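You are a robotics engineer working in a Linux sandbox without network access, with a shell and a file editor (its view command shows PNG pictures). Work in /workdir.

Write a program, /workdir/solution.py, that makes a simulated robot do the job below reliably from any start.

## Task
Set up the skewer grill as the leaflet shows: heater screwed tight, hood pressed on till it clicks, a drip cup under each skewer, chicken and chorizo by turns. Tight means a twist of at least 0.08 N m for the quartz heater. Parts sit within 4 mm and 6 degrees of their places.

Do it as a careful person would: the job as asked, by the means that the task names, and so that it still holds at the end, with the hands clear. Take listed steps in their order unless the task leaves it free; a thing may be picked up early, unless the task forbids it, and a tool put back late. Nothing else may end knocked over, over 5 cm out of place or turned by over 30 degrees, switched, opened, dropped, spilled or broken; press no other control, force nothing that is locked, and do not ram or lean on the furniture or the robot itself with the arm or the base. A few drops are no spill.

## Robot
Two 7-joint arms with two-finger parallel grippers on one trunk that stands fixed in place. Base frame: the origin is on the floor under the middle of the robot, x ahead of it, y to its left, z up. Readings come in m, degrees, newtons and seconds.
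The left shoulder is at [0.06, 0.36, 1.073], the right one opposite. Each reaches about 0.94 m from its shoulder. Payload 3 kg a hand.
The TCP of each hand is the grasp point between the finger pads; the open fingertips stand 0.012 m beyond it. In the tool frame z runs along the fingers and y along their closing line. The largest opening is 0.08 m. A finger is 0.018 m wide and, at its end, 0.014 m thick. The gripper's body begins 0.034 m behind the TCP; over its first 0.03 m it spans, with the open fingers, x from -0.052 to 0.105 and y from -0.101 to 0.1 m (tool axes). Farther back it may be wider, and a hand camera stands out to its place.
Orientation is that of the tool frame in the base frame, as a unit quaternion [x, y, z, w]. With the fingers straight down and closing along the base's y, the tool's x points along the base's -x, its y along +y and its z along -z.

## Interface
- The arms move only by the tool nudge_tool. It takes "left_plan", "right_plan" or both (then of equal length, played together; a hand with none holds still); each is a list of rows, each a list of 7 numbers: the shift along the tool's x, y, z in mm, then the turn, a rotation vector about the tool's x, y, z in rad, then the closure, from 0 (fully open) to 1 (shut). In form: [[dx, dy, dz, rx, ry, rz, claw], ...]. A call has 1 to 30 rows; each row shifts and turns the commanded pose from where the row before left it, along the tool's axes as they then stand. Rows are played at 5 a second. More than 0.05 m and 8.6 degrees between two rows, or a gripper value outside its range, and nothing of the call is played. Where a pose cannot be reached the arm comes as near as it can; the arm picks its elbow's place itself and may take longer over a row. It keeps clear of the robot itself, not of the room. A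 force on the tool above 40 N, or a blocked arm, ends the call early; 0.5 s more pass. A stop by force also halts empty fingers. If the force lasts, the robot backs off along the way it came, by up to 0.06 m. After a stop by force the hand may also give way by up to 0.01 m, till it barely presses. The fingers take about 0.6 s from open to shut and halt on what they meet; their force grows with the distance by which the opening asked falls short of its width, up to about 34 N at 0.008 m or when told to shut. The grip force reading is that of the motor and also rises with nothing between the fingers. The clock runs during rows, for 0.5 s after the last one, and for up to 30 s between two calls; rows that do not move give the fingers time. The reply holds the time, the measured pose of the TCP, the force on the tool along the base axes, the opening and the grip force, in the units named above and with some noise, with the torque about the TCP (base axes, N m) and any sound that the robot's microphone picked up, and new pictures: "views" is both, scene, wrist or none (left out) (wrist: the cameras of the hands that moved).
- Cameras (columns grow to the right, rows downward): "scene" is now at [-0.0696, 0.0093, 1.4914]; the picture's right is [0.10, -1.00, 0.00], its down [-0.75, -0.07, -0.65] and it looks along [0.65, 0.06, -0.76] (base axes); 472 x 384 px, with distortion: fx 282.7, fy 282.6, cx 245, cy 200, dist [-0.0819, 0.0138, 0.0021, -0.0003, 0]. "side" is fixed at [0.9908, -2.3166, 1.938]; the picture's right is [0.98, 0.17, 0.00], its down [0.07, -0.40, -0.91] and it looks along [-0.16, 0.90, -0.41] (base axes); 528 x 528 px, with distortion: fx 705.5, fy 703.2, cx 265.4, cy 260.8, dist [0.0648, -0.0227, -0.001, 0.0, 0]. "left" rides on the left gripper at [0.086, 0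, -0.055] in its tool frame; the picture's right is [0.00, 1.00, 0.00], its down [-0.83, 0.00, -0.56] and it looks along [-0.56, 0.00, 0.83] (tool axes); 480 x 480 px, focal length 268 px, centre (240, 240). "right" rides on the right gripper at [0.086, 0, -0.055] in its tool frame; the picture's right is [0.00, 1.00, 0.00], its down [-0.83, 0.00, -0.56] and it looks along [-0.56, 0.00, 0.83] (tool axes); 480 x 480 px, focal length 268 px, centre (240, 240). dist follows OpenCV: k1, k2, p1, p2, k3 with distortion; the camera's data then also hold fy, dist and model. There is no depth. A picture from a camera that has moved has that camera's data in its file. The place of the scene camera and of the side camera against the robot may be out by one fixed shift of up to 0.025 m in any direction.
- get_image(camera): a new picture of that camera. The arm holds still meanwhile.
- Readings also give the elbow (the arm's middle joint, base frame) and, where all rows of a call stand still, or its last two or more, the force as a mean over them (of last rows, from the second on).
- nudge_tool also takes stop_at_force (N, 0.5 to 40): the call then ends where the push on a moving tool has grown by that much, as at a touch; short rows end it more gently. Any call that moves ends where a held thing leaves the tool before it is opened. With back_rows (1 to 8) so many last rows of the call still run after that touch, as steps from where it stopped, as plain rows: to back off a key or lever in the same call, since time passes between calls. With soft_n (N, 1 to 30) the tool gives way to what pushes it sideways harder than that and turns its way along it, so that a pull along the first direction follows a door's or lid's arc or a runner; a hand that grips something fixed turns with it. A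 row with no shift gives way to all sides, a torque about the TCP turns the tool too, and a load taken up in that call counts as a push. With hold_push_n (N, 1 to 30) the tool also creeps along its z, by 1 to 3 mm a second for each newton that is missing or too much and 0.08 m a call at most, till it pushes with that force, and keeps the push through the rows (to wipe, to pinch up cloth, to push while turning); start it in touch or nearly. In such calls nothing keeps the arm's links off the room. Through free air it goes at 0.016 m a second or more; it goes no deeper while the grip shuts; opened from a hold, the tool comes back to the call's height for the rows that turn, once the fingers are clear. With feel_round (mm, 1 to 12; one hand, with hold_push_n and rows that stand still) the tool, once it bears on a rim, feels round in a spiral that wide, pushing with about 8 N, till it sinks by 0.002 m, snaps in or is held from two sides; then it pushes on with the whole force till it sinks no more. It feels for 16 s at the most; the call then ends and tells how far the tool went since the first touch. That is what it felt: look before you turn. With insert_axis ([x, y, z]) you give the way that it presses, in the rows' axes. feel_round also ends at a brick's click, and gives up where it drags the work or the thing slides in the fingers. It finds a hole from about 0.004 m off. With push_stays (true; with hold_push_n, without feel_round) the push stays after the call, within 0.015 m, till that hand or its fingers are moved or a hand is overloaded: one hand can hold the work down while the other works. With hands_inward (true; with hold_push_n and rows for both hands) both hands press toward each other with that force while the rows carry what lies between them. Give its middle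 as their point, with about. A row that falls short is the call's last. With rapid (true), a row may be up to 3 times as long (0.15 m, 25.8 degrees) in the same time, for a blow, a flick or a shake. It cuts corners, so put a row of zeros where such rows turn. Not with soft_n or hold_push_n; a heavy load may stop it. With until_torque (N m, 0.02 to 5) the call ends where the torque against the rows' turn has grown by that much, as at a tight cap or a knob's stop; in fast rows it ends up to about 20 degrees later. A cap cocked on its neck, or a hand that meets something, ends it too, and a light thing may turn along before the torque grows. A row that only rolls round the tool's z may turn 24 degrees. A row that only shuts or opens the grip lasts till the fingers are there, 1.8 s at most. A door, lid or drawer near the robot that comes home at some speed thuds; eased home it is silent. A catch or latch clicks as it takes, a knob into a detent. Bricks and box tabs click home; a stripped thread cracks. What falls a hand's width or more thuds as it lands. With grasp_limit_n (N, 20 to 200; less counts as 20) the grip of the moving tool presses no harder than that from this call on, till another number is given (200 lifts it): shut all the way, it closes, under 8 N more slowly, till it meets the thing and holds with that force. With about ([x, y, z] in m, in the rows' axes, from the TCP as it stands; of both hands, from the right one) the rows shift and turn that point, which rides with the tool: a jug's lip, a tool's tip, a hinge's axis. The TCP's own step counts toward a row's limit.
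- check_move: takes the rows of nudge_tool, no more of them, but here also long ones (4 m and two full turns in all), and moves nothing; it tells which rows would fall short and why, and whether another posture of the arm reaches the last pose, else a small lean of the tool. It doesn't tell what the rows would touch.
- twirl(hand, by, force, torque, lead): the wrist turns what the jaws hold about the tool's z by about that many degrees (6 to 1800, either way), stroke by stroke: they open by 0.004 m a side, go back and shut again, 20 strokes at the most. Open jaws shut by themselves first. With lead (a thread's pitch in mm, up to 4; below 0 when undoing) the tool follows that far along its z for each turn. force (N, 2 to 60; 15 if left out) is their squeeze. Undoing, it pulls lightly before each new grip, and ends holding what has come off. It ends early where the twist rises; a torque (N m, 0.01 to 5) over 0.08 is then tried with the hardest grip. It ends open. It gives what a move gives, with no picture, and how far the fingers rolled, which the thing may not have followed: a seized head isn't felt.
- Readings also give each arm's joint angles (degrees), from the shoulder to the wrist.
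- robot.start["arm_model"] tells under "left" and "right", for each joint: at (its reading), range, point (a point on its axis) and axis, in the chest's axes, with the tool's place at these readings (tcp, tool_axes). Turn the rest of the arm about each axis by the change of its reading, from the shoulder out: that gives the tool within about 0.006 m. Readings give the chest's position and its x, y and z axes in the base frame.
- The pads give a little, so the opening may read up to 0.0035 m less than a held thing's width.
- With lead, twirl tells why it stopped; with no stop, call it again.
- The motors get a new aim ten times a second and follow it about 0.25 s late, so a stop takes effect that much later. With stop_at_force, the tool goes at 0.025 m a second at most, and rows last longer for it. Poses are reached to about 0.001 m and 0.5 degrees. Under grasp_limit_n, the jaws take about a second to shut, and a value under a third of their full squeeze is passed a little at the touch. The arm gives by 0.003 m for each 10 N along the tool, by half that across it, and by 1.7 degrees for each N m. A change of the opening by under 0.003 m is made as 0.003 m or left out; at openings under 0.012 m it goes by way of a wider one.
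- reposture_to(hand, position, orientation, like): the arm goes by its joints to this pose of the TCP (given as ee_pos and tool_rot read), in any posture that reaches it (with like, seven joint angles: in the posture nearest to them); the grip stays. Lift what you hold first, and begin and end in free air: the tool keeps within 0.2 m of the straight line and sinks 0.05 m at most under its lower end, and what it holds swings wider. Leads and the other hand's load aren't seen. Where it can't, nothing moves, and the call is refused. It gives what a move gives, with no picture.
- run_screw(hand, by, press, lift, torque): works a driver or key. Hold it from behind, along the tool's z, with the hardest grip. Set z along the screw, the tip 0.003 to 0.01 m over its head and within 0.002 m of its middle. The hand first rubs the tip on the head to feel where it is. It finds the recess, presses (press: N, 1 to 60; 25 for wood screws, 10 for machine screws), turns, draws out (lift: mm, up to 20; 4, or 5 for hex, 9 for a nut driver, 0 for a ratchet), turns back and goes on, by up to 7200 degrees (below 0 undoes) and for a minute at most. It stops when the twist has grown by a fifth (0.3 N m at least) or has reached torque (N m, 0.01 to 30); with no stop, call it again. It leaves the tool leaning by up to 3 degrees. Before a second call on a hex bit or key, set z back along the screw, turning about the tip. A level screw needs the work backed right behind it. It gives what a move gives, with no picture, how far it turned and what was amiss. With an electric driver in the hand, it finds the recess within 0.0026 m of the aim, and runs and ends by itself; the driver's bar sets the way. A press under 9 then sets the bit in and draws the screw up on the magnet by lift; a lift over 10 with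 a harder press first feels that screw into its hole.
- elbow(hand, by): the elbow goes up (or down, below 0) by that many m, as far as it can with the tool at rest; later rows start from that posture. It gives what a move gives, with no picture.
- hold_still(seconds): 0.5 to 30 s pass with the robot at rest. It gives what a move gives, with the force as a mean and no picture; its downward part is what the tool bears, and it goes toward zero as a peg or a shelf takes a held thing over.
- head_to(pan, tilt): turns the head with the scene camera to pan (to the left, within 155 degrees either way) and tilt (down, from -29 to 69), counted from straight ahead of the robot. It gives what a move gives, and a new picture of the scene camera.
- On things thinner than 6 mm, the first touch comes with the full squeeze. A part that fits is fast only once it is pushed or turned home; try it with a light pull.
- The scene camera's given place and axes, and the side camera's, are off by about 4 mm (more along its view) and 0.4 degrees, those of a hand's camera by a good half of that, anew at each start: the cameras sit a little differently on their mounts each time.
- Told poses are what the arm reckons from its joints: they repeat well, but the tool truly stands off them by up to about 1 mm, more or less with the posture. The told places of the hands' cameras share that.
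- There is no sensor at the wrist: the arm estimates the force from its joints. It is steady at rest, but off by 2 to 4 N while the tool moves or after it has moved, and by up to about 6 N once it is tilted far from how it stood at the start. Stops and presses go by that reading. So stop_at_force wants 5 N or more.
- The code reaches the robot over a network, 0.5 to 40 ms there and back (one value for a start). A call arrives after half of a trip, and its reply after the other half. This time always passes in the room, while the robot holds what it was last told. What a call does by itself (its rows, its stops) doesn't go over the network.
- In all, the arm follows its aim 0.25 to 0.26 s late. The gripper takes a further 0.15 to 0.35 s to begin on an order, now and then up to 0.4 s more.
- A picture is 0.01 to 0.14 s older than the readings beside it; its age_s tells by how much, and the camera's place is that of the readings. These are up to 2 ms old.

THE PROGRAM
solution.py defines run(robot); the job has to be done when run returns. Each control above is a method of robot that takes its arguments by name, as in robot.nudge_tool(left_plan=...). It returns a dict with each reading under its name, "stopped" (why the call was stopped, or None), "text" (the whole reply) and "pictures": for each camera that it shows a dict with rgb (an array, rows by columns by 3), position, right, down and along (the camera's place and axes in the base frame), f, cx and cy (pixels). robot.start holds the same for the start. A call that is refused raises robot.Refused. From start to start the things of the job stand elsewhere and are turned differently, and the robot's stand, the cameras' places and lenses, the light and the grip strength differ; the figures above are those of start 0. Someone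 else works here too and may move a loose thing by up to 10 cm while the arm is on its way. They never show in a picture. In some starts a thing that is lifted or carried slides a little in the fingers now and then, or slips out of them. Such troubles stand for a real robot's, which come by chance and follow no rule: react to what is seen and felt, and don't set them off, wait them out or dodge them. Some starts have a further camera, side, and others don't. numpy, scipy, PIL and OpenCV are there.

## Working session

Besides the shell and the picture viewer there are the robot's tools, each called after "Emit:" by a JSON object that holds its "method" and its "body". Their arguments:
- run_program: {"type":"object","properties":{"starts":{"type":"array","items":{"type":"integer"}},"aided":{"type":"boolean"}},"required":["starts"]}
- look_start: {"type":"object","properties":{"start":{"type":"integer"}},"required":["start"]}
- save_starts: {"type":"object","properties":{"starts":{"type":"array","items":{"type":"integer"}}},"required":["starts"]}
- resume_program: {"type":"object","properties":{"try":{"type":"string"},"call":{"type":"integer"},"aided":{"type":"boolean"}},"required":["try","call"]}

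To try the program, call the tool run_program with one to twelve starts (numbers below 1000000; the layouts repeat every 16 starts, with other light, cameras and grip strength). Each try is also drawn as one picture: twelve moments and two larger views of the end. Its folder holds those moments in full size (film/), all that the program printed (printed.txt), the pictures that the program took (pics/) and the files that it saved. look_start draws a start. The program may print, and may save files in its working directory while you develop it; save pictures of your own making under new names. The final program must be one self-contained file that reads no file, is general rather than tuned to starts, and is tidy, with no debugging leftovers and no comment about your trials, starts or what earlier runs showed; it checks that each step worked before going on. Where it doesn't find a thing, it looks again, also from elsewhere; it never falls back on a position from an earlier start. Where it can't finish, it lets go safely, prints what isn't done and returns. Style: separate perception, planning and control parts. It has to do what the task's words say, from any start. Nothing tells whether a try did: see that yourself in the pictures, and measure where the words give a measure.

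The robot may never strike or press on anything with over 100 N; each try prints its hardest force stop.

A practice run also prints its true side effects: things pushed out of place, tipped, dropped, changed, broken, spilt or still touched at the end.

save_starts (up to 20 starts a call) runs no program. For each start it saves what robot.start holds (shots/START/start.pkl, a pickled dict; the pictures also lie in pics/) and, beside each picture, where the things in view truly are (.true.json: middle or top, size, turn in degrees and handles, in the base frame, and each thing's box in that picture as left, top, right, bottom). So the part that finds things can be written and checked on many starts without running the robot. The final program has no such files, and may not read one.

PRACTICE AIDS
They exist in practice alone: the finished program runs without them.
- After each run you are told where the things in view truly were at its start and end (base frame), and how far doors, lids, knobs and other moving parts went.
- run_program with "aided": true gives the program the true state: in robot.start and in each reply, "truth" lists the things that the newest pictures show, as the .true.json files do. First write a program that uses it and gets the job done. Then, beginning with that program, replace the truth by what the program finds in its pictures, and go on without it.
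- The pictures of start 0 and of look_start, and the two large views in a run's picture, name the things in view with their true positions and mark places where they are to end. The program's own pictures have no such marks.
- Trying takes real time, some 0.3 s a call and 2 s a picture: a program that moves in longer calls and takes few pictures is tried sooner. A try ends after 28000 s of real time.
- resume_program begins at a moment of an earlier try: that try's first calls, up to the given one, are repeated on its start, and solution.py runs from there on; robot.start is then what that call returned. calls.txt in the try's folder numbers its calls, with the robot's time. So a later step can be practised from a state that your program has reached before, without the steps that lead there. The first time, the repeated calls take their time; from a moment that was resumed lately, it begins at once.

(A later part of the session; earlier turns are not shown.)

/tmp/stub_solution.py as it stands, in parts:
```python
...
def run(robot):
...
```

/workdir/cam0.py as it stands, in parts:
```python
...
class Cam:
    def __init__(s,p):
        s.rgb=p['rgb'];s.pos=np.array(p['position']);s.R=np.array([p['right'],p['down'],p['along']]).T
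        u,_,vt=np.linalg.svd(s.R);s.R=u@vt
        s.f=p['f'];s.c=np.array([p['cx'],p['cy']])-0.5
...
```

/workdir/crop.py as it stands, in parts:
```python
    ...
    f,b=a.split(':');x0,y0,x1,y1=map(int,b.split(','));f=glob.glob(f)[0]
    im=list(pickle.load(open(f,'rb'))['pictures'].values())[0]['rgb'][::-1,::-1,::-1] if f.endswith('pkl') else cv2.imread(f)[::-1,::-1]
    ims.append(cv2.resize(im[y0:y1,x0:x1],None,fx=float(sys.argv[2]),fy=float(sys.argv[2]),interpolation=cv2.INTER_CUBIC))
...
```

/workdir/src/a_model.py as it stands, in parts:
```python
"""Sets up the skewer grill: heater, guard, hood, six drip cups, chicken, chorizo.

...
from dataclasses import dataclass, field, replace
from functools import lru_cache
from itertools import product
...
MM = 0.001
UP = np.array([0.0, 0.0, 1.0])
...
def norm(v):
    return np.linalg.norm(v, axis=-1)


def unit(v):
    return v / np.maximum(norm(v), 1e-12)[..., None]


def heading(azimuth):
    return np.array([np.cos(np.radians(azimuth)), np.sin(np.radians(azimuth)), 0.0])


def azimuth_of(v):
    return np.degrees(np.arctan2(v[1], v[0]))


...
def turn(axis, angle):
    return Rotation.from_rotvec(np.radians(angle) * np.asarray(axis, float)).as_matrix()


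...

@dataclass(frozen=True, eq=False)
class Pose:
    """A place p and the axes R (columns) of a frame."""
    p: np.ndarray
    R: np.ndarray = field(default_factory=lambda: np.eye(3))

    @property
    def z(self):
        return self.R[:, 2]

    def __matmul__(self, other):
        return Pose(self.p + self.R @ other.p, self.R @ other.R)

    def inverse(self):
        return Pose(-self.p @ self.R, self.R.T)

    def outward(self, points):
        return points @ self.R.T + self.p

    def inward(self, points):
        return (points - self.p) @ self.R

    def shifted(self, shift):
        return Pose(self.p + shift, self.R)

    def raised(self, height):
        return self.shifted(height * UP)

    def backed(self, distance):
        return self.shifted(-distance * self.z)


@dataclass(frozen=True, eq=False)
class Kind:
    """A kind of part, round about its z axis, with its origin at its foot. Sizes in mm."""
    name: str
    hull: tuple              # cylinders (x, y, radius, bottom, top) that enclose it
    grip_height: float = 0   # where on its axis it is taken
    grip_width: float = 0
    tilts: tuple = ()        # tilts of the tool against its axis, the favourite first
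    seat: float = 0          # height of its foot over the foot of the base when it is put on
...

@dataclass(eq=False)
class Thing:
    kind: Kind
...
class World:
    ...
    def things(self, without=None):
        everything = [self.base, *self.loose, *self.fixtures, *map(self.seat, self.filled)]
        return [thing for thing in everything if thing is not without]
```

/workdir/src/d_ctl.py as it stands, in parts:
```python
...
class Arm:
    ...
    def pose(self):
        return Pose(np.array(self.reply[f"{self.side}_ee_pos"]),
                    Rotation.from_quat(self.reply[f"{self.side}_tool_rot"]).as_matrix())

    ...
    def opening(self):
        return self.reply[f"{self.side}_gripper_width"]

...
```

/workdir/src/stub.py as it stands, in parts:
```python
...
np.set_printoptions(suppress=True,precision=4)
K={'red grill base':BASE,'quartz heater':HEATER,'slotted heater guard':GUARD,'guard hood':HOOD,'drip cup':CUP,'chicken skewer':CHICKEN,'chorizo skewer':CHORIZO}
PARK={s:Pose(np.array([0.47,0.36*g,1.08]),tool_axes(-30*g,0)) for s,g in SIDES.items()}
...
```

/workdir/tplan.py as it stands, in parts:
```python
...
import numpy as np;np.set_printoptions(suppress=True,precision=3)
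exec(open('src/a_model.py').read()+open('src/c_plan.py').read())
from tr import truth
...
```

View /workdir/v/a.png

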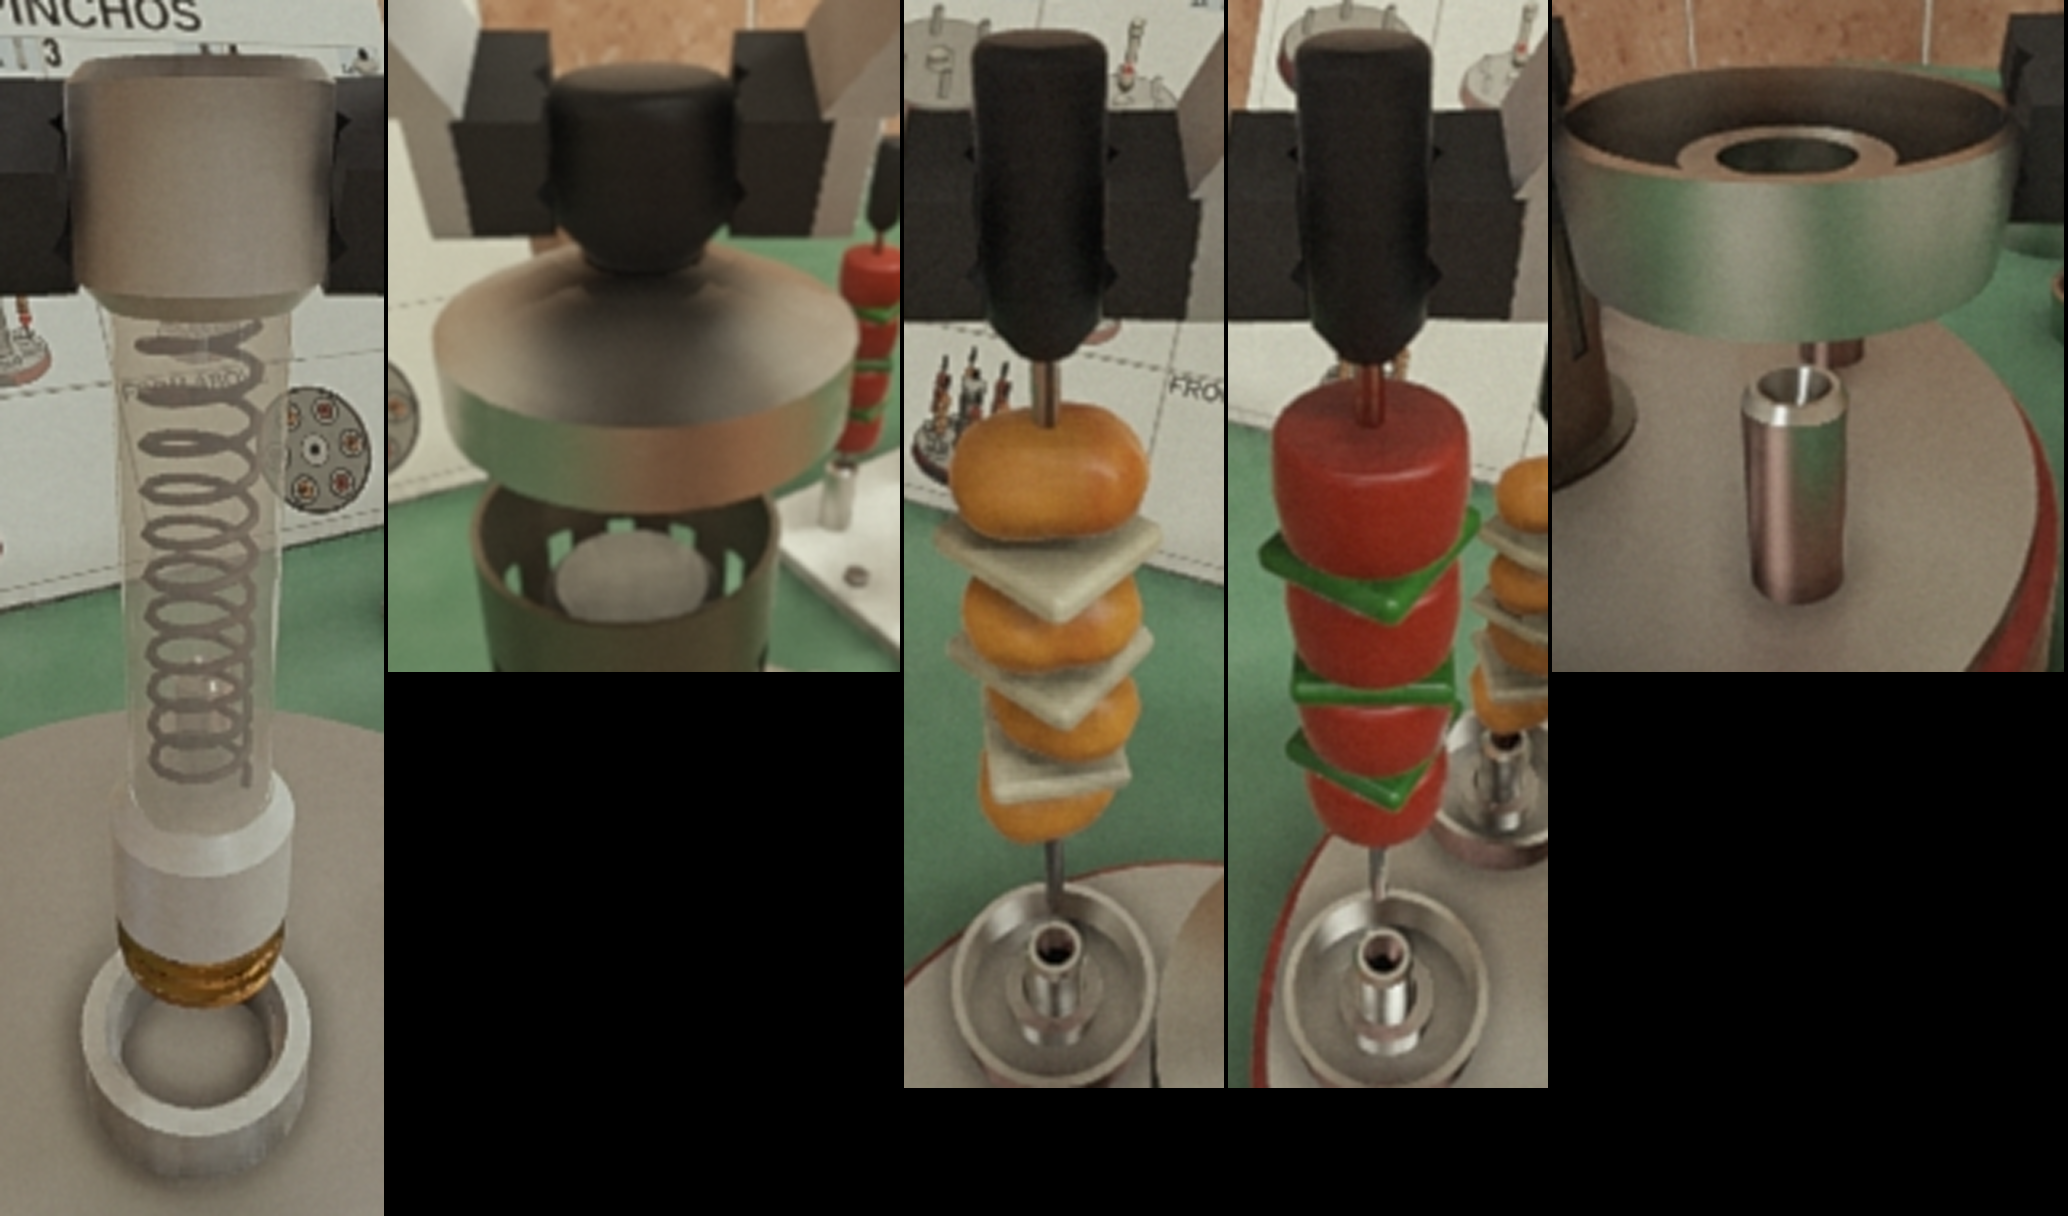

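```bash
cd /workdir && mkdir -p old && cp -r src old/src_stub && python3 - <<'E'
s=open('src/a_model.py').read()
a=s.index('@dataclass(frozen=True, eq=False)\nclass Kind');b=s.index('@dataclass(eq=False)\nclass Thing')
new='''@dataclass(frozen=True, eq=False)
class Lathe:
    """A solid of revolution of one colour. Its section has corners (radius, height), anticlockwise, in mm."""
    paint: str
    corners: tuple
    at: tuple = (0, 0)


def ring(paint, *corners, at=(0, 0)):
    return Lathe(paint, corners, at)


def solid(paint, *corners):
    return Lathe(paint, ((0, corners[0][1]), *corners, (0, corners[-1][1])))


@dataclass(frozen=True, eq=False)
class Kind:
    """A kind of part, round about its z axis, with its origin at its foot. Sizes in mm."""
    name: str
    hull: tuple              # cylinders (x, y, radius, bottom, top) that enclose it
    shape: tuple = ()        # the lathes that it is seen to be made of
    grip_height: float = 0   # where on its axis it is taken
    grip_width: float = 0
    tilts: tuple = ()        # tilts of the tool against its axis, the favourite first
    seat: float = 0          # height of its foot over the foot of the base when it is put on
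    entry: float = 0         # length of the straight way down to that seat

    @property
    def length(self):
        return max(top for *_, top in self.hull)


def skewer(name, paint, piece):
    food = [solid(paint, *((radius, middle + height) for radius, height in piece)) for middle in (47, 71, 95, 119)]
    return Kind(name, hull=((0, 0, 2, 0, 38), (0, 0, 17, 38, 130), (0, 0, 7, 130, 172)),
                shape=(solid("steel", (0.4, 0), (2, 8), (2, 138)), *food,
                       solid("black", (4, 138), (7, 144), (7, 170), (5, 172))),
                grip_height=157, grip_width=14, tilts=(15, 20, 10, 25, 5, 30, 35, 40, 45, 50, 55), seat=48, entry=38)


PLATE_TOP, SPINDLE_TOP, SPINDLE_RING = 44.0, 78.0, 76.0
SPINDLES = [SPINDLE_RING * heading(60 * i) for i in range(6)]

BASE = Kind("base",
            hull=((0, 0, 114, 0, PLATE_TOP), (0, 0, 20, PLATE_TOP, 57),
                  *((x, y, 7, PLATE_TOP, SPINDLE_TOP) for x, y, _ in SPINDLES)),
            shape=(solid("red", (110, 3), (114, 8), (114, 33), (112, 38), (107, 40)),
                   solid("plain", (107.5, 40), (107.5, 44)),
                   ring("white", (14, 44), (20, 44), (20, 56), (15, 56)),
                   *(ring("steel", (2.5, 44), (7, 44), (7, 75), (5.2, 78), (4.5, 78), (2.5, 72), at=(x, y))
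                     for x, y, _ in SPINDLES)))
HEATER = Kind("heater", hull=((0, 0, 14, 0, 128),),
              shape=(solid("yellow", (12.5, 0), (13, 10)), solid("white", (14, 10), (14, 25), (11, 28)),
                     solid("steel", (11, 28), (11, 105)), solid("white", (11, 105), (14, 108), (14, 126), (12, 128))),
              grip_height=117, grip_width=28, tilts=(30, 35, 40, 45, 20, 50, 55, 10), seat=54, entry=10)
GUARD = Kind("guard", hull=((0, 0, 23.5, 0, 140), (0, 0, 28, 0, 3)),
             shape=(ring("dusky", (22, 0), (28, 0), (28, 3), (23.3, 3), (23.3, 140), (22, 140)),),
             grip_height=128, grip_width=46.5, tilts=(35, 40, 45, 50, 55, 25, 15), seat=44, entry=140)
HOOD = Kind("hood", hull=((0, 0, 27, 0, 14), (0, 0, 11, 14, 40)),
            shape=(solid("steel", (27, 0), (27, 11), (8, 21)),
                   solid("black", (7, 21), (10.5, 28), (10.5, 38), (8.5, 40))),
            grip_height=35, grip_width=21, tilts=(20, 15, 25, 10, 30, 35, 0), seat=176, entry=18)
CUP = Kind("cup", hull=((0, 0, 26.5, 0, 16),),
           shape=(ring("steel", (7.5, 0), (25, 0), (26.5, 16), (24.5, 16), (23, 3), (11.5, 3), (11.5, 12), (7.5, 12)),),
           grip_height=17.5, grip_width=52, tilts=(15, 20, 10, 25, 30, 35, 5, -10, -15, -20, -25, -30, -35),
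           seat=44, entry=41)
CHICKEN = skewer("chicken", "yellow", ((7, -9), (11.5, -6), (13, 0), (11.5, 6), (7, 9)))
CHORIZO = skewer("chorizo", "red", ((10.5, -9), (12.5, -7), (12.5, 7), (10.5, 9)))
RACK_SOCKET = Kind("rack socket", ((0, 0, 8, 0, 45), (0, 0, 45, 0, 12)))


'''
open('src/a_model.py','w').write(s[:a]+new+s[b:])
E
cat > src/b_see.py <<'E'


# ======================================================================================
# Perception: the edges that a shape must show are matched with the edges in the pictures
# ======================================================================================

FAINT_EDGE = 0.035   # change of log colour per pixel at which an edge counts half
EDGE_VARIANCE = 2.5  # of one edge point in square pixels, allowing for errors that neighbours share


def ramp(values, zero, one):
    return np.clip((values - zero) / (one - zero), 0, 1).astype(np.float32)


def spread_out(counts):
    """For groups of these sizes: the group of each member, and its place in it from 0 to 1."""
    group = np.repeat(np.arange(len(counts)), counts)
    return group, (np.arange(len(group)) - (np.cumsum(counts) - counts)[group] + 0.5) / counts[group]


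class Surface:
    """The conical bands that some lathes consist of. Points and eyes are in the frame of the part."""

    def __init__(self, lathes):
        corners = [np.array(lathe.corners, float) * MM for lathe in lathes]
        self.start = np.vstack(corners)
        self.run = np.vstack([np.roll(c, -1, axis=0) - c for c in corners])
        self.normal = unit(self.run)[:, ::-1] * [1, -1]
        self.normal_before = unit(np.vstack([c - np.roll(c, 1, axis=0) for c in corners]))[:, ::-1] * [1, -1]
        self.at = np.array([lathe.at for lathe in lathes for _ in lathe.corners], float) * MM
        self.paint = np.array([lathe.paint for lathe in lathes for _ in lathe.corners])

    def points(self, band, share, angle):
        radius, height = (self.start[band] + share[:, None] * self.run[band]).T
        return np.c_[self.at[band] + radius[:, None] * np.c_[np.cos(angle), np.sin(angle)], height]

    def hides(self, points, eye):
        """Which of the points have this surface between them and the eye."""
        rays = eye - points
        rise = np.where(np.abs(rays[:, 2:]) < 1e-5, 1e-5, rays[:, 2:])
        first, more = (self.start[:, 1] - points[:, 2:]) / rise, self.run[:, 1] / rise
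        x, y = (points[:, [i]] - self.at[:, i] + first * rays[:, [i]] for i in (0, 1))
        dx, dy = more * rays[:, [0]], more * rays[:, [1]]
        a = dx ** 2 + dy ** 2 - self.run[:, 0] ** 2 + 1e-18
        b = x * dx + y * dy - self.start[:, 0] * self.run[:, 0]
        square = b ** 2 - a * (x ** 2 + y ** 2 - self.start[:, 0] ** 2)
        hidden = np.zeros(square.shape, bool)
        for sign in (-1, 1):
            share = (sign * np.sqrt(np.abs(square)) - b) / a
            way = first + share * more
            hidden |= (square > 0) & (np.abs(share - 0.5) <= 0.5) & (way < 1) & (way > 0.7 * MM / norm(rays)[:, None])
        return hidden.any(axis=1)

    def edges(self, eye, spacing):
        """Points and tangents along the rims and outlines that are seen from the eye."""
        aside = eye[:2] - self.at
        reach, bearing = np.maximum(norm(aside), 1e-6), np.arctan2(aside[:, 1], aside[:, 0])

        radius = self.start[:, 0]
        band, share = spread_out(np.minimum(2 * np.pi * radius / spacing, 150).astype(int))
        to_eye = np.c_[reach[band] * np.cos(2 * np.pi * share), np.full(len(band), eye[2])] - self.start[band]
        faces = [np.sum(normal[band] * to_eye, axis=1) > 0 for normal in (self.normal, self.normal_before)]
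        sharp = np.sum(self.normal * self.normal_before, axis=1)[band] < 0.6
        seen = np.where(sharp, faces[0] | faces[1], faces[0] ^ faces[1])
        angle = (bearing[band] + 2 * np.pi * share)[seen]
        points = [self.points(band[seen], 0 * angle, angle)]
        tangents = [np.c_[-np.sin(angle), np.cos(angle), 0 * angle]]

        outward = np.maximum(self.normal[:, 0], 1e-9)
        cosine = (radius - self.normal[:, 1] * (eye[2] - self.start[:, 1]) / outward) / reach
        length = norm(self.run) * reach / np.hypot(reach, eye[2] - self.start[:, 1])
        band, share = spread_out(np.round(length / spacing).astype(int) * (np.abs(cosine) < 1) * (outward > 0.01))
        for sign in (-1, 1):
            angle = bearing[band] + sign * np.arccos(cosine[band])
            points.append(self.points(band, share, angle))
            tangents.append(unit(self.points(band, share + 0.01, angle) - points[-1]))

        points, tangents = np.vstack(points), np.vstack(tangents)
        seen = ~self.hides(points, eye)
        return points[seen], tangents[seen]

    def patches(self, eye, spacing):
        """Points on the faces that look toward the eye, with their paints."""
        area = 2 * np.pi * (self.start[:, 0] + self.run[:, 0] / 2) * norm(self.run)
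        band, share = spread_out(np.minimum(area / spacing ** 2, 80).round().astype(int))
        angle = 2.39996 * np.arange(len(band))
        points = self.points(band, share, angle)
        normals = self.normal[band][:, [0, 0, 1]] * np.c_[np.cos(angle), np.sin(angle), np.ones(len(band))]
        seen = np.flatnonzero(np.sum(normals * unit(eye - points), axis=1) > 0.25)
        seen = seen[~self.hides(points[seen], eye)]
        return points[seen], self.paint[band[seen]]


@lru_cache(maxsize=None)
def surface_of(kind):
    return Surface(kind.shape)


@lru_cache(maxsize=None)
def hull_of(kind):
    return Surface([ring("", (0, bottom), (radius, bottom), (radius, top), (0, top), at=(x, y))
                    for x, y, radius, bottom, top in kind.hull])


class View:
    """A picture of a hand camera, with maps of its edges and colours."""

    def __init__(self, picture, tool, opening, mount):
        axes = np.array([picture["right"], picture["down"], picture["along"]], float).T
        self.pose = Pose(np.array(picture["position"], float), Rotation.from_matrix(axes).as_matrix()) @ mount
        self.focal, self.centre = picture["f"], np.array([picture["cx"], picture["cy"]]) - 0.5
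        self.tool = tool
        self.rgb = cv2.GaussianBlur(np.asarray(picture["rgb"], np.float32), (0, 0), 0.7)
        self.open = self.beside_hand(opening)
        shade = np.log(self.rgb + 15)
        self.slopes = [cv2.Scharr(shade, -1, *order, scale=1 / 32) for order in ((1, 0), (0, 1))]

    def beside_hand(self, opening):
        """1 where the picture shows the room, 0 where it shows the gripper."""
        half = opening / 2 / MM
        finger = (((half, 12), (half + 14, 12), (half, -8), (half + 15, -8)),
                  ((half + 4, -8), (half + 15, -2), (half + 12, -36), (half + 30, -22), (half + 32, -36)))
        blocks = [[(x, side * y, z) for x in (-10, 10) for y, z in block] for block in finger for side in (-1, 1)]
        blocks.append(list(product((-20, 20), (-102, 102), (-34, -50))))
        mask = np.ones(self.rgb.shape[:2], np.uint8)
        for block in blocks:
            corners = self.project(self.tool.outward(np.array(block) * MM))
            cv2.fillConvexPoly(mask, cv2.convexHull(corners.round().astype(np.int32)), 0)
        return cv2.erode(mask, np.ones((9, 9)), borderValue=0)

    @cached_property
    def paints(self):
        """For each paint, how well each pixel fits it. The green table top sets the standard."""
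        red, green, blue = np.log(self.rgb + 3).transpose(2, 0, 1)
        greenish = (green - red > 0.1) & (green - blue > 0.05)
        tint, light = (np.median(m[greenish]) if greenish.any() else usual
                       for m, usual in ((green - red, 0.22), (green, 4.8)))
        plain = ramp(green - red, 0.7 * tint, 0.45 * tint)
        grey = ramp(red - blue, 0.6, 0.4)
        return {"plain": plain, "steel": np.maximum(plain * grey, 0.3),
                "white": plain * grey * ramp(red - light, -0.1, 0.15),
                "dusky": ramp(green - light, -0.1, -0.35) * ramp(red - green, 0.55, 0.35),
                "black": ramp(np.maximum(red, green) - light, -0.4, -0.7) * grey,
                "yellow": ramp(green - blue, 0.36, 0.48) * ramp(red - green, 0.0, 0.1),
                "red": ramp(red - green, 0.55, 0.7)}

    @cached_property
    def grain(self):
        """The direction of the edges near each pixel, as a complex number of the doubled angle."""
        slope = self.slopes[0] + 1j * self.slopes[1]
        grain = np.sum(slope ** 2, axis=2) / (np.sum(np.abs(slope) ** 2, axis=2) + (1.5 * FAINT_EDGE) ** 2)
        return cv2.GaussianBlur(grain.real, (0, 0), 1.0) + 1j * cv2.GaussianBlur(grain.imag, (0, 0), 1.0)

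    def pixels(self, points):
        """Where points of the camera frame lie in the picture."""
        return points[..., :2] / np.maximum(points[..., 2:], 1e-4) * self.focal + self.centre

    def project(self, points):
        return self.pixels(self.pose.inward(points))

    @staticmethod
    def read(image, pixels):
        return image[np.clip(pixels[..., 1] + 0.5, 0, image.shape[0] - 1).astype(np.intp),
                     np.clip(pixels[..., 0] + 0.5, 0, image.shape[1] - 1).astype(np.intp)]

    def shows(self, points, others):
        """Which points are in the picture and not behind the gripper or one of the other things."""
        seen = self.read(self.open, self.project(points)) > 0
        for thing in others:
            local, eye = thing.pose.inward(points[seen]), thing.pose.inward(self.pose.p)
            seen[seen] = ~hull_of(thing.kind).hides(local + 3 * MM * unit(eye - local), eye)
        return seen

    def edges_along(self, pixels, normals, reach):
        """For each whole step along each normal: where the nearest edge is, and how clear it is."""
        steps = np.arange(-reach, reach + 1)
        places = (pixels[:, None] + steps[:, None] * normals[:, None]).astype(np.float32)
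        dx, dy = (cv2.remap(slope, places, None, cv2.INTER_LINEAR) for slope in self.slopes)
        nx, ny = normals.T.astype(np.float32)[:, :, None, None]
        across, along = norm(dx * nx + dy * ny), norm(dy * nx - dx * ny)
        clarity = (across ** 2 - 4 * along ** 2) / (across ** 2 + FAINT_EDGE ** 2) * self.read(self.open, places)
        before, after = np.roll(across, 1, axis=1), np.roll(across, -1, axis=1)
        peaks = (across > before) & (across >= after) & (clarity > 0.15)
        peaks[:, [0, -1]], clarity[:, [0, -1]] = True, 0
        exact = steps + np.clip((after - before) / np.maximum(4 * across - 2 * (before + after), 1e-6), -0.5, 0.5)
        nearest = tuple(ndimage.distance_transform_edt(~peaks, (1000, 1), return_distances=False, return_indices=True))
        return exact[nearest], clarity[nearest]


class EdgeProblem:
    """The edges near the outline of a part, and how that outline shifts with some parameters."""

    def __init__(self, views, kind, poses_for, at, spread, others):
        nudged = [poses_for(at + 0.01 * step) for step in np.eye(len(at))]
        outlines = []
        for i, (view, pose) in enumerate(zip(views, poses_for(at))):
            eye = pose.inverse().p
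            points, tangents = surface_of(kind).edges(eye, 2.5 * norm(eye - kind.length / 2 * MM * UP) / view.focal)
            seen = view.shows(view.pose.outward(pose.outward(points)), others)
            points, tangents = points[seen], tangents[seen]
            pixels = view.pixels(pose.outward(points))
            normals = unit(view.pixels(pose.outward(points + 1e-4 * tangents)) - pixels)[:, ::-1] * [1, -1]
            shifts = [np.sum((view.pixels(poses[i].outward(points)) - pixels) * normals, axis=1) for poses in nudged]
            outlines.append((view, pixels, normals, np.array(shifts) / 0.01))
        self.at, self.shifts = at, np.hstack([shifts for *_, shifts in outlines])
        self.count = self.shifts.shape[1]
        if self.count:
            self.reach = int(min(5 + 3 * spread * norm(self.shifts.T).max(), 90))
            found = [view.edges_along(pixels, normals, self.reach) for view, pixels, normals, _ in outlines if len(pixels)]
            self.places, self.clarity = (np.vstack(tables) for tables in zip(*found))

    def agreement(self, guesses, blur):
        """For each guess and outline point: the gap to the nearest edge, and the weight of that edge."""
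        shifts = (guesses - self.at) @ self.shifts
        cells = np.arange(self.count), np.clip(shifts + self.reach + 0.5, 0, 2 * self.reach).astype(np.intp)
        gaps = self.places[cells] - shifts
        return gaps, self.clarity[cells] * np.exp(-0.5 * (gaps / blur) ** 2)

    def best(self, guesses, blur, count):
        merit = self.agreement(guesses, blur)[1].sum(axis=1) - np.sum(guesses ** 2, axis=1)
        return guesses[np.argsort(-merit)[:count]]

    def improved(self, guesses, blur):
        gaps, weights = self.agreement(guesses, blur)
        pulls = weights[:, None, :] * self.shifts / EDGE_VARIANCE
        stiffness = pulls @ self.shifts.T + np.eye(len(self.at))
        return guesses + np.linalg.solve(stiffness, pulls @ gaps[:, :, None] - guesses[:, :, None])[:, :, 0]


def match(views, kind, poses_for, size, others=()):
    """The parameters at which a shape fits the views best, and the share of its edges that are then found.

    poses_for gives the pose of the part in each camera's frame for parameters of about -2 to 2.
    """
    random = np.random.default_rng(0)
    best = np.zeros(size)
    for spread, tries in ((1.0, min(8 ** size, 2400)), (0.2, 100), (0.0, 0)):
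        problem = EdgeProblem(views, kind, poses_for, best, spread, others)
        if problem.count < 25:
            return np.zeros(size), 0.0
        scatter = random.normal(size=(tries, size)) * random.uniform(0.3, 1.5, (tries, 1))
        guesses = np.vstack([best, best + spread * scatter])
        for blur, count in ((4, 120), (3, 120), (2, 60), (1.5, 30), (1, 15)) if tries else ():
            guesses = np.vstack([best, problem.improved(problem.best(guesses, blur, count), blur)])
        for count in (8, 8, 1, 1):
            guesses = problem.improved(problem.best(guesses, 0.8, count), 0.8)
        best = guesses[0]
    return best, problem.agreement(guesses, 1.0)[1].mean()


def slides(distance, *directions):
    return [np.r_[distance * np.asarray(direction, float), 0, 0, 0] for direction in directions]


def swings(angle, *axes):
    return [np.r_[0, 0, 0, np.radians(angle) * np.asarray(axis, float)] for axis in axes]


def twisted(pose, twist, pivot):
    rotation = Rotation.from_rotvec(twist[3:]).as_matrix()
    return Pose(pivot + rotation @ (pose.p - pivot) + twist[:3], rotation @ pose.R)


def refine(views, thing, freedom, others=(), pivot=None):
    """A thing moved within its freedom to where the views show it, and the share of its edges found."""
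    pivot = thing.pose.p if pivot is None else pivot
    cameras = [view.pose.inverse() for view in views]

    def poses_for(amounts):
        pose = twisted(thing.pose, amounts @ freedom, pivot)
        return [camera @ pose for camera in cameras]

    best, support = match(views, thing.kind, poses_for, len(freedom), others)
    return Thing(thing.kind, twisted(thing.pose, best @ freedom, pivot)), support


def mount_error(views, base, others=()):
    """How a hand camera sits off its told place, from views of the base from several sides."""
    axes = np.eye(3)
    base_freedom = slides(2 * MM, *axes) + swings(1, UP)
    mount_freedom = slides(2 * MM, *axes) + swings(0.25, *axes)

    def unpack(amounts):
        return (twisted(base.pose, amounts[:4] @ base_freedom, base.pose.p),
                twisted(Pose(np.zeros(3)), amounts[4:] @ mount_freedom, np.zeros(3)))

    def poses_for(amounts):
        pose, mount = unpack(amounts)
        return [(view.pose @ mount).inverse() @ pose for view in views]

    best, support = match(views, BASE, poses_for, 10, others)
    pose, mount = unpack(best)
    return mount, Thing(BASE, pose), support
E
sed -i 's/from functools import lru_cache/from functools import cached_property, lru_cache/' src/a_model.py
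cat > dev.py <<'E'
import os
os.environ['OMP_NUM_THREADS']=os.environ['OPENBLAS_NUM_THREADS']='1'
import glob,pickle,time,sys
for f in ('a_model','b_see','b_find','c_plan'):
    if os.path.exists(f'/workdir/src/{f}.py'): exec(compile(open(f'/workdir/src/{f}.py').read(),f'/workdir/src/{f}.py','exec'))
np.set_printoptions(suppress=True,precision=2,linewidth=200)
K={'red grill base':BASE,'quartz heater':HEATER,'slotted heater guard':GUARD,'guard hood':HOOD,'drip cup':CUP,'chicken skewer':CHICKEN,'chorizo skewer':CHORIZO}
RUNS=sorted(glob.glob('runs/009*')+glob.glob('runs/010*'));I3=np.eye(3);NOM=Pose(np.zeros(3))
MOUNT=pickle.load(open('mounts.pkl','rb')) if os.path.exists('mounts.pkl') else {}
def load(f,cal=True):
    f=glob.glob(f)[0];d=pickle.load(open(f,'rb'));h=list(d['pictures'])[0]
    tool=Pose(np.array(d[h+'_ee_pos']),Rotation.from_quat(d[h+'_tool_rot']).as_matrix())
    m=MOUNT.get((os.path.dirname(f),h)) if cal else None
    v=View(d['pictures'][h],tool,d[h+'_gripper_width'],Pose(*m) if m else NOM);v.d=d;v.h=h;v.f=f;v.T=[]
    for t in d.get('truth',[]):
        if t['name'] in K:
            th=Thing(K[t['name']],Pose(np.r_[t['centre'][:2],t['centre'][2]-t['size'][2]/2],turn(UP,t['yaw'])));th.t=t;v.T.append(th)
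    v.base=([t for t in v.T if t.kind is BASE]+[None])[0]
    return v
def draw(v,things,sc=2,text='',crop=None,occl=True):
    im=cv2.resize(np.ascontiguousarray(v.d['pictures'][v.h]['rgb'][...,::-1]),None,fx=sc,fy=sc,interpolation=cv2.INTER_CUBIC)
    cs,_=cv2.findContours(cv2.resize(v.open,None,fx=sc,fy=sc,interpolation=0),cv2.RETR_LIST,1);cv2.drawContours(im,cs,-1,(255,128,0),1)
    for t in things:
        eye=t.pose.inward(v.pose.p);P,_=surface_of(t.kind).edges(eye,2.5*norm(eye)/v.focal);P=t.pose.outward(P)
        if occl:P=P[v.shows(P,[o for o in things if o is not t])]
        for u in v.project(P): cv2.circle(im,tuple((((u+.5)*sc-.5)*16).round().astype(int)),10,(0,255,255),-1,cv2.LINE_AA,4)
    if crop:
        c=((v.project(things[0].middle))*sc).astype(int).clip(crop,480*sc-crop);im=im[c[1]-crop:c[1]+crop,c[0]-crop:c[0]+crop]
    im=im[::-1,::-1].copy();cv2.putText(im,text,(5,18),0,0.5,(255,255,0),1);return im
def grid(ims,cols,out='v/a.png'):
    ims=ims+[0*ims[0]]*(-len(ims)%cols);cv2.imwrite(out,np.vstack([np.hstack(ims[i:i+cols]) for i in range(0,len(ims),cols)]))
E
cat > t.py <<'E'
from dev import *
M={}
for R in RUNS:
    for h,ns in(('left',(5,6,7,8)),('right',(9,10,11,12))):
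        V=[load(f'{R}/p{n:03d}*',False) for n in ns if not(R.endswith('start7') and n==8)]
        t0=time.time();b0,s0=refine(V[:1],V[0].base,slides(3*MM,*I3)+swings(2,UP));t1=time.time()
        m,b,s=mount_error(V,b0);M[R,h]=(m.p,m.R)
        print(R[5:],h,(b0.pose.p-V[0].base.pose.p)/MM,round(s0,2),'|',m.p/MM,np.degrees(Rotation.from_matrix(m.R).as_rotvec()),(b.pose.p-V[0].base.pose.p)/MM,round(azimuth_of(b.pose.R[:,0])-V[0].base.t['yaw'],2),round(s,2),round(t1-t0,2),round(time.time()-t1,2))
pickle.dump(M,open('mounts.pkl','wb'));MOUNT.update(M)
grid([draw(v,v.T) for v in [load(f'runs/010_start4/p{n:03d}*') for n in (8,17)]],2)
E
python3 t.py
```

```text
009_start2 left [ 0.77  0.73 -1.18] 0.6 | [-1.42  0.56 -1.63] [-0.05  0.14 -0.19] [-0.23 -0.07  0.66] 0.14 0.66 0.12 0.6
009_start2 right [-3.88  0.85  1.38] 0.53 | [0.61 2.06 3.34] [0.23 0.18 0.26] [0.12 1.58 0.33] 0.43 0.58 0.07 0.38
009_start7 left [-0.83 -0.07 -1.73] 0.53 | [-0.16  1.61 -0.06] [0.01 0.13 0.13] [-0.22  0.5  -0.4 ] -0.03 0.62 0.06 0.25
009_start7 right [ 0.62 -0.73 -2.76] 0.6 | [ 1.54  1.41 -3.25] [ 0.21 -0.23  0.24] [-1.69  0.42 -0.18] -0.34 0.61 0.07 0.36
009_start8 left [-0.28  0.91 -1.69] 0.53 | [0.7  1.28 0.54] [ 0.32 -0.11 -0.04] [ 0.21  1.01 -2.59] -0.54 0.63 0.1 0.7
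009_start8 right [ 1.64 -0.11 -0.86] 0.54 | [-0.41  1.75 -1.8 ] [ 0.29 -0.   -0.13] [ 0.71 -0.27 -0.05] -0.51 0.61 0.1 0.54
010_start1 left [-4.05  1.54  2.23] 0.53 | [-1.49  0.66  3.94] [ 0.25 -0.14 -0.17] [-0.81 -0.17 -0.2 ] -0.27 0.62 0.06 0.42
010_start1 right [ 0.68  1.25 -1.46] 0.57 | [-3.19  0.84 -1.16] [0.25 0.26 0.04] [-0.61 -0.29 -1.22] -0.32 0.61 0.07 0.52
010_start10 left [-0.15 -1.49  0.23] 0.57 | [0.75 0.26 0.8 ] [0.14 0.09 0.04] [-0.21 -0.38 -0.32] 0.2 0.65 0.09 0.45
010_start10 right [-0.25  2.47 -2.79] 0.56 | [-2.89  2.57 -0.44] [0.07 0.08 0.2 ] [ 0.04  0.13 -0.33] 0.28 0.6 0.08 0.4
010_start11 left [ 1.49 -0.54 -2.58] 0.56 | [ 0.39  1.12 -2.57] [ 0.07 -0.04  0.07] [-0.52 -0.78 -0.34] 0.11 0.63 0.06 0.35
010_start11 right [-2.71  3.01 -1.13] 0.53 | [-1.95  3.45  1.45] [ 0.17 -0.02  0.19] [-0.15  0.4  -0.14] 0.18 0.59 0.06 0.37
010_start12 left [ 5.47 -0.73 -2.91] 0.53 | [ 0.35 -1.1  -4.85] [0.06 0.08 0.15] [ 0.05 -0.89 -1.11] -0.14 0.61 0.1 0.51
010_start12 right [-0.3   0.34 -0.27] 0.57 | [-0.82  1.42  0.31] [0.12 0.11 0.2 ] [ 0.85 -0.1   0.12] -0.2 0.61 0.06 0.35
010_start13 left [-3.77  0.83  1.64] 0.58 | [0.04 2.08 4.39] [ 0.2  -0.02  0.13] [ 1.02  1.7  -0.22] 0.17 0.63 0.06 0.35
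010_start13 right [-0.66  2.45 -0.21] 0.56 | [-1.16  1.27  1.87] [ 0.05 -0.24  0.36] [ 1.11 -0.47 -0.28] 0.2 0.6 0.06 0.36
010_start14 left [-0.85  0.81  2.14] 0.56 | [ 0.31 -0.16  1.78] [ 0.14 -0.05 -0.  ] [0.14 0.94 0.31] 0.37 0.63 0.07 0.45
010_start14 right [-2.14  1.99 -0.18] 0.56 | [-0.92  1.7   3.08] [ 0.03 -0.18 -0.09] [ 0.49 -0.28  0.01] 0.35 0.6 0.08 0.35
010_start15 left [ 4.78  5.75 -3.46] 0.58 | [-2.5  -0.55 -6.16] [ 0.02 -0.33 -0.06] [-0.11  0.5  -0.72] -0.27 0.66 0.07 0.34
010_start15 right [-1.83  1.11 -1.64] 0.57 | [-1.32  1.5   2.34] [-0.09  0.01  0.1 ] [-0.24 -0.12 -0.42] -0.47 0.59 0.06 0.35
010_start3 left [-2.15 -0.37  1.89] 0.55 | [0.2  0.46 1.97] [ 0.37 -0.03  0.24] [-1.   -0.21 -0.43] -0.33 0.63 0.08 0.47
010_start3 right [-2.44 -1.38 -1.67] 0.57 | [-0.32  1.1   0.66] [-0.12  0.28 -0.17] [-1.03 -0.33 -0.35] -0.26 0.6 0.11 0.58
010_start4 left [ 0.09 -1.18 -0.28] 0.57 | [1.04 0.63 1.21] [0.06 0.3  0.23] [ 0.71  1.69 -0.67] -0.47 0.64 0.07 0.35
010_start4 right [-0.15  0.43 -1.24] 0.59 | [ 0.28  2.02 -0.1 ] [ 0.11 -0.01  0.06] [0.45 0.54 0.2 ] -0.36 0.61 0.06 0.34
010_start5 left [ 2.37  0.74 -1.22] 0.55 | [-2.78 -0.19 -3.64] [0.31 0.38 0.  ] [-1.39 -0.65 -0.78] -0.25 0.63 0.08 0.35
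010_start5 right [-2.82 -0.36  4.02] 0.53 | [-0.92 -1.33  3.4 ] [ 0.33  0.02 -0.15] [-1.39 -1.31 -0.45] -0.58 0.58 0.06 0.64
010_start6 left [-2.14 -0.78  0.78] 0.57 | [0.09 0.43 2.88] [-0.11  0.14  0.16] [0.38 0.52 0.41] 0.38 0.64 0.07 0.34
010_start6 right [ 5.42 -0.3  -6.46] 0.59 | [-0.09  1.57 -6.8 ] [ 0.   -0.02 -0.13] [ 0.34  0.39 -1.39] 0.36 0.62 0.07 0.37
010_start9 left [ 2.9   2.1  -2.95] 0.52 | [-2.9  -1.74 -2.15] [-0.09  0.35  0.25] [-0.99  0.16 -1.47] 1.01 0.54 0.07 0.34
010_start9 right [2.42 2.23 0.05] 0.54 | [-2.51 -1.05 -2.14] [ 0.27 -0.04  0.29] [-0.86  0.03 -1.04] 0.45 0.6 0.07 0.38
```

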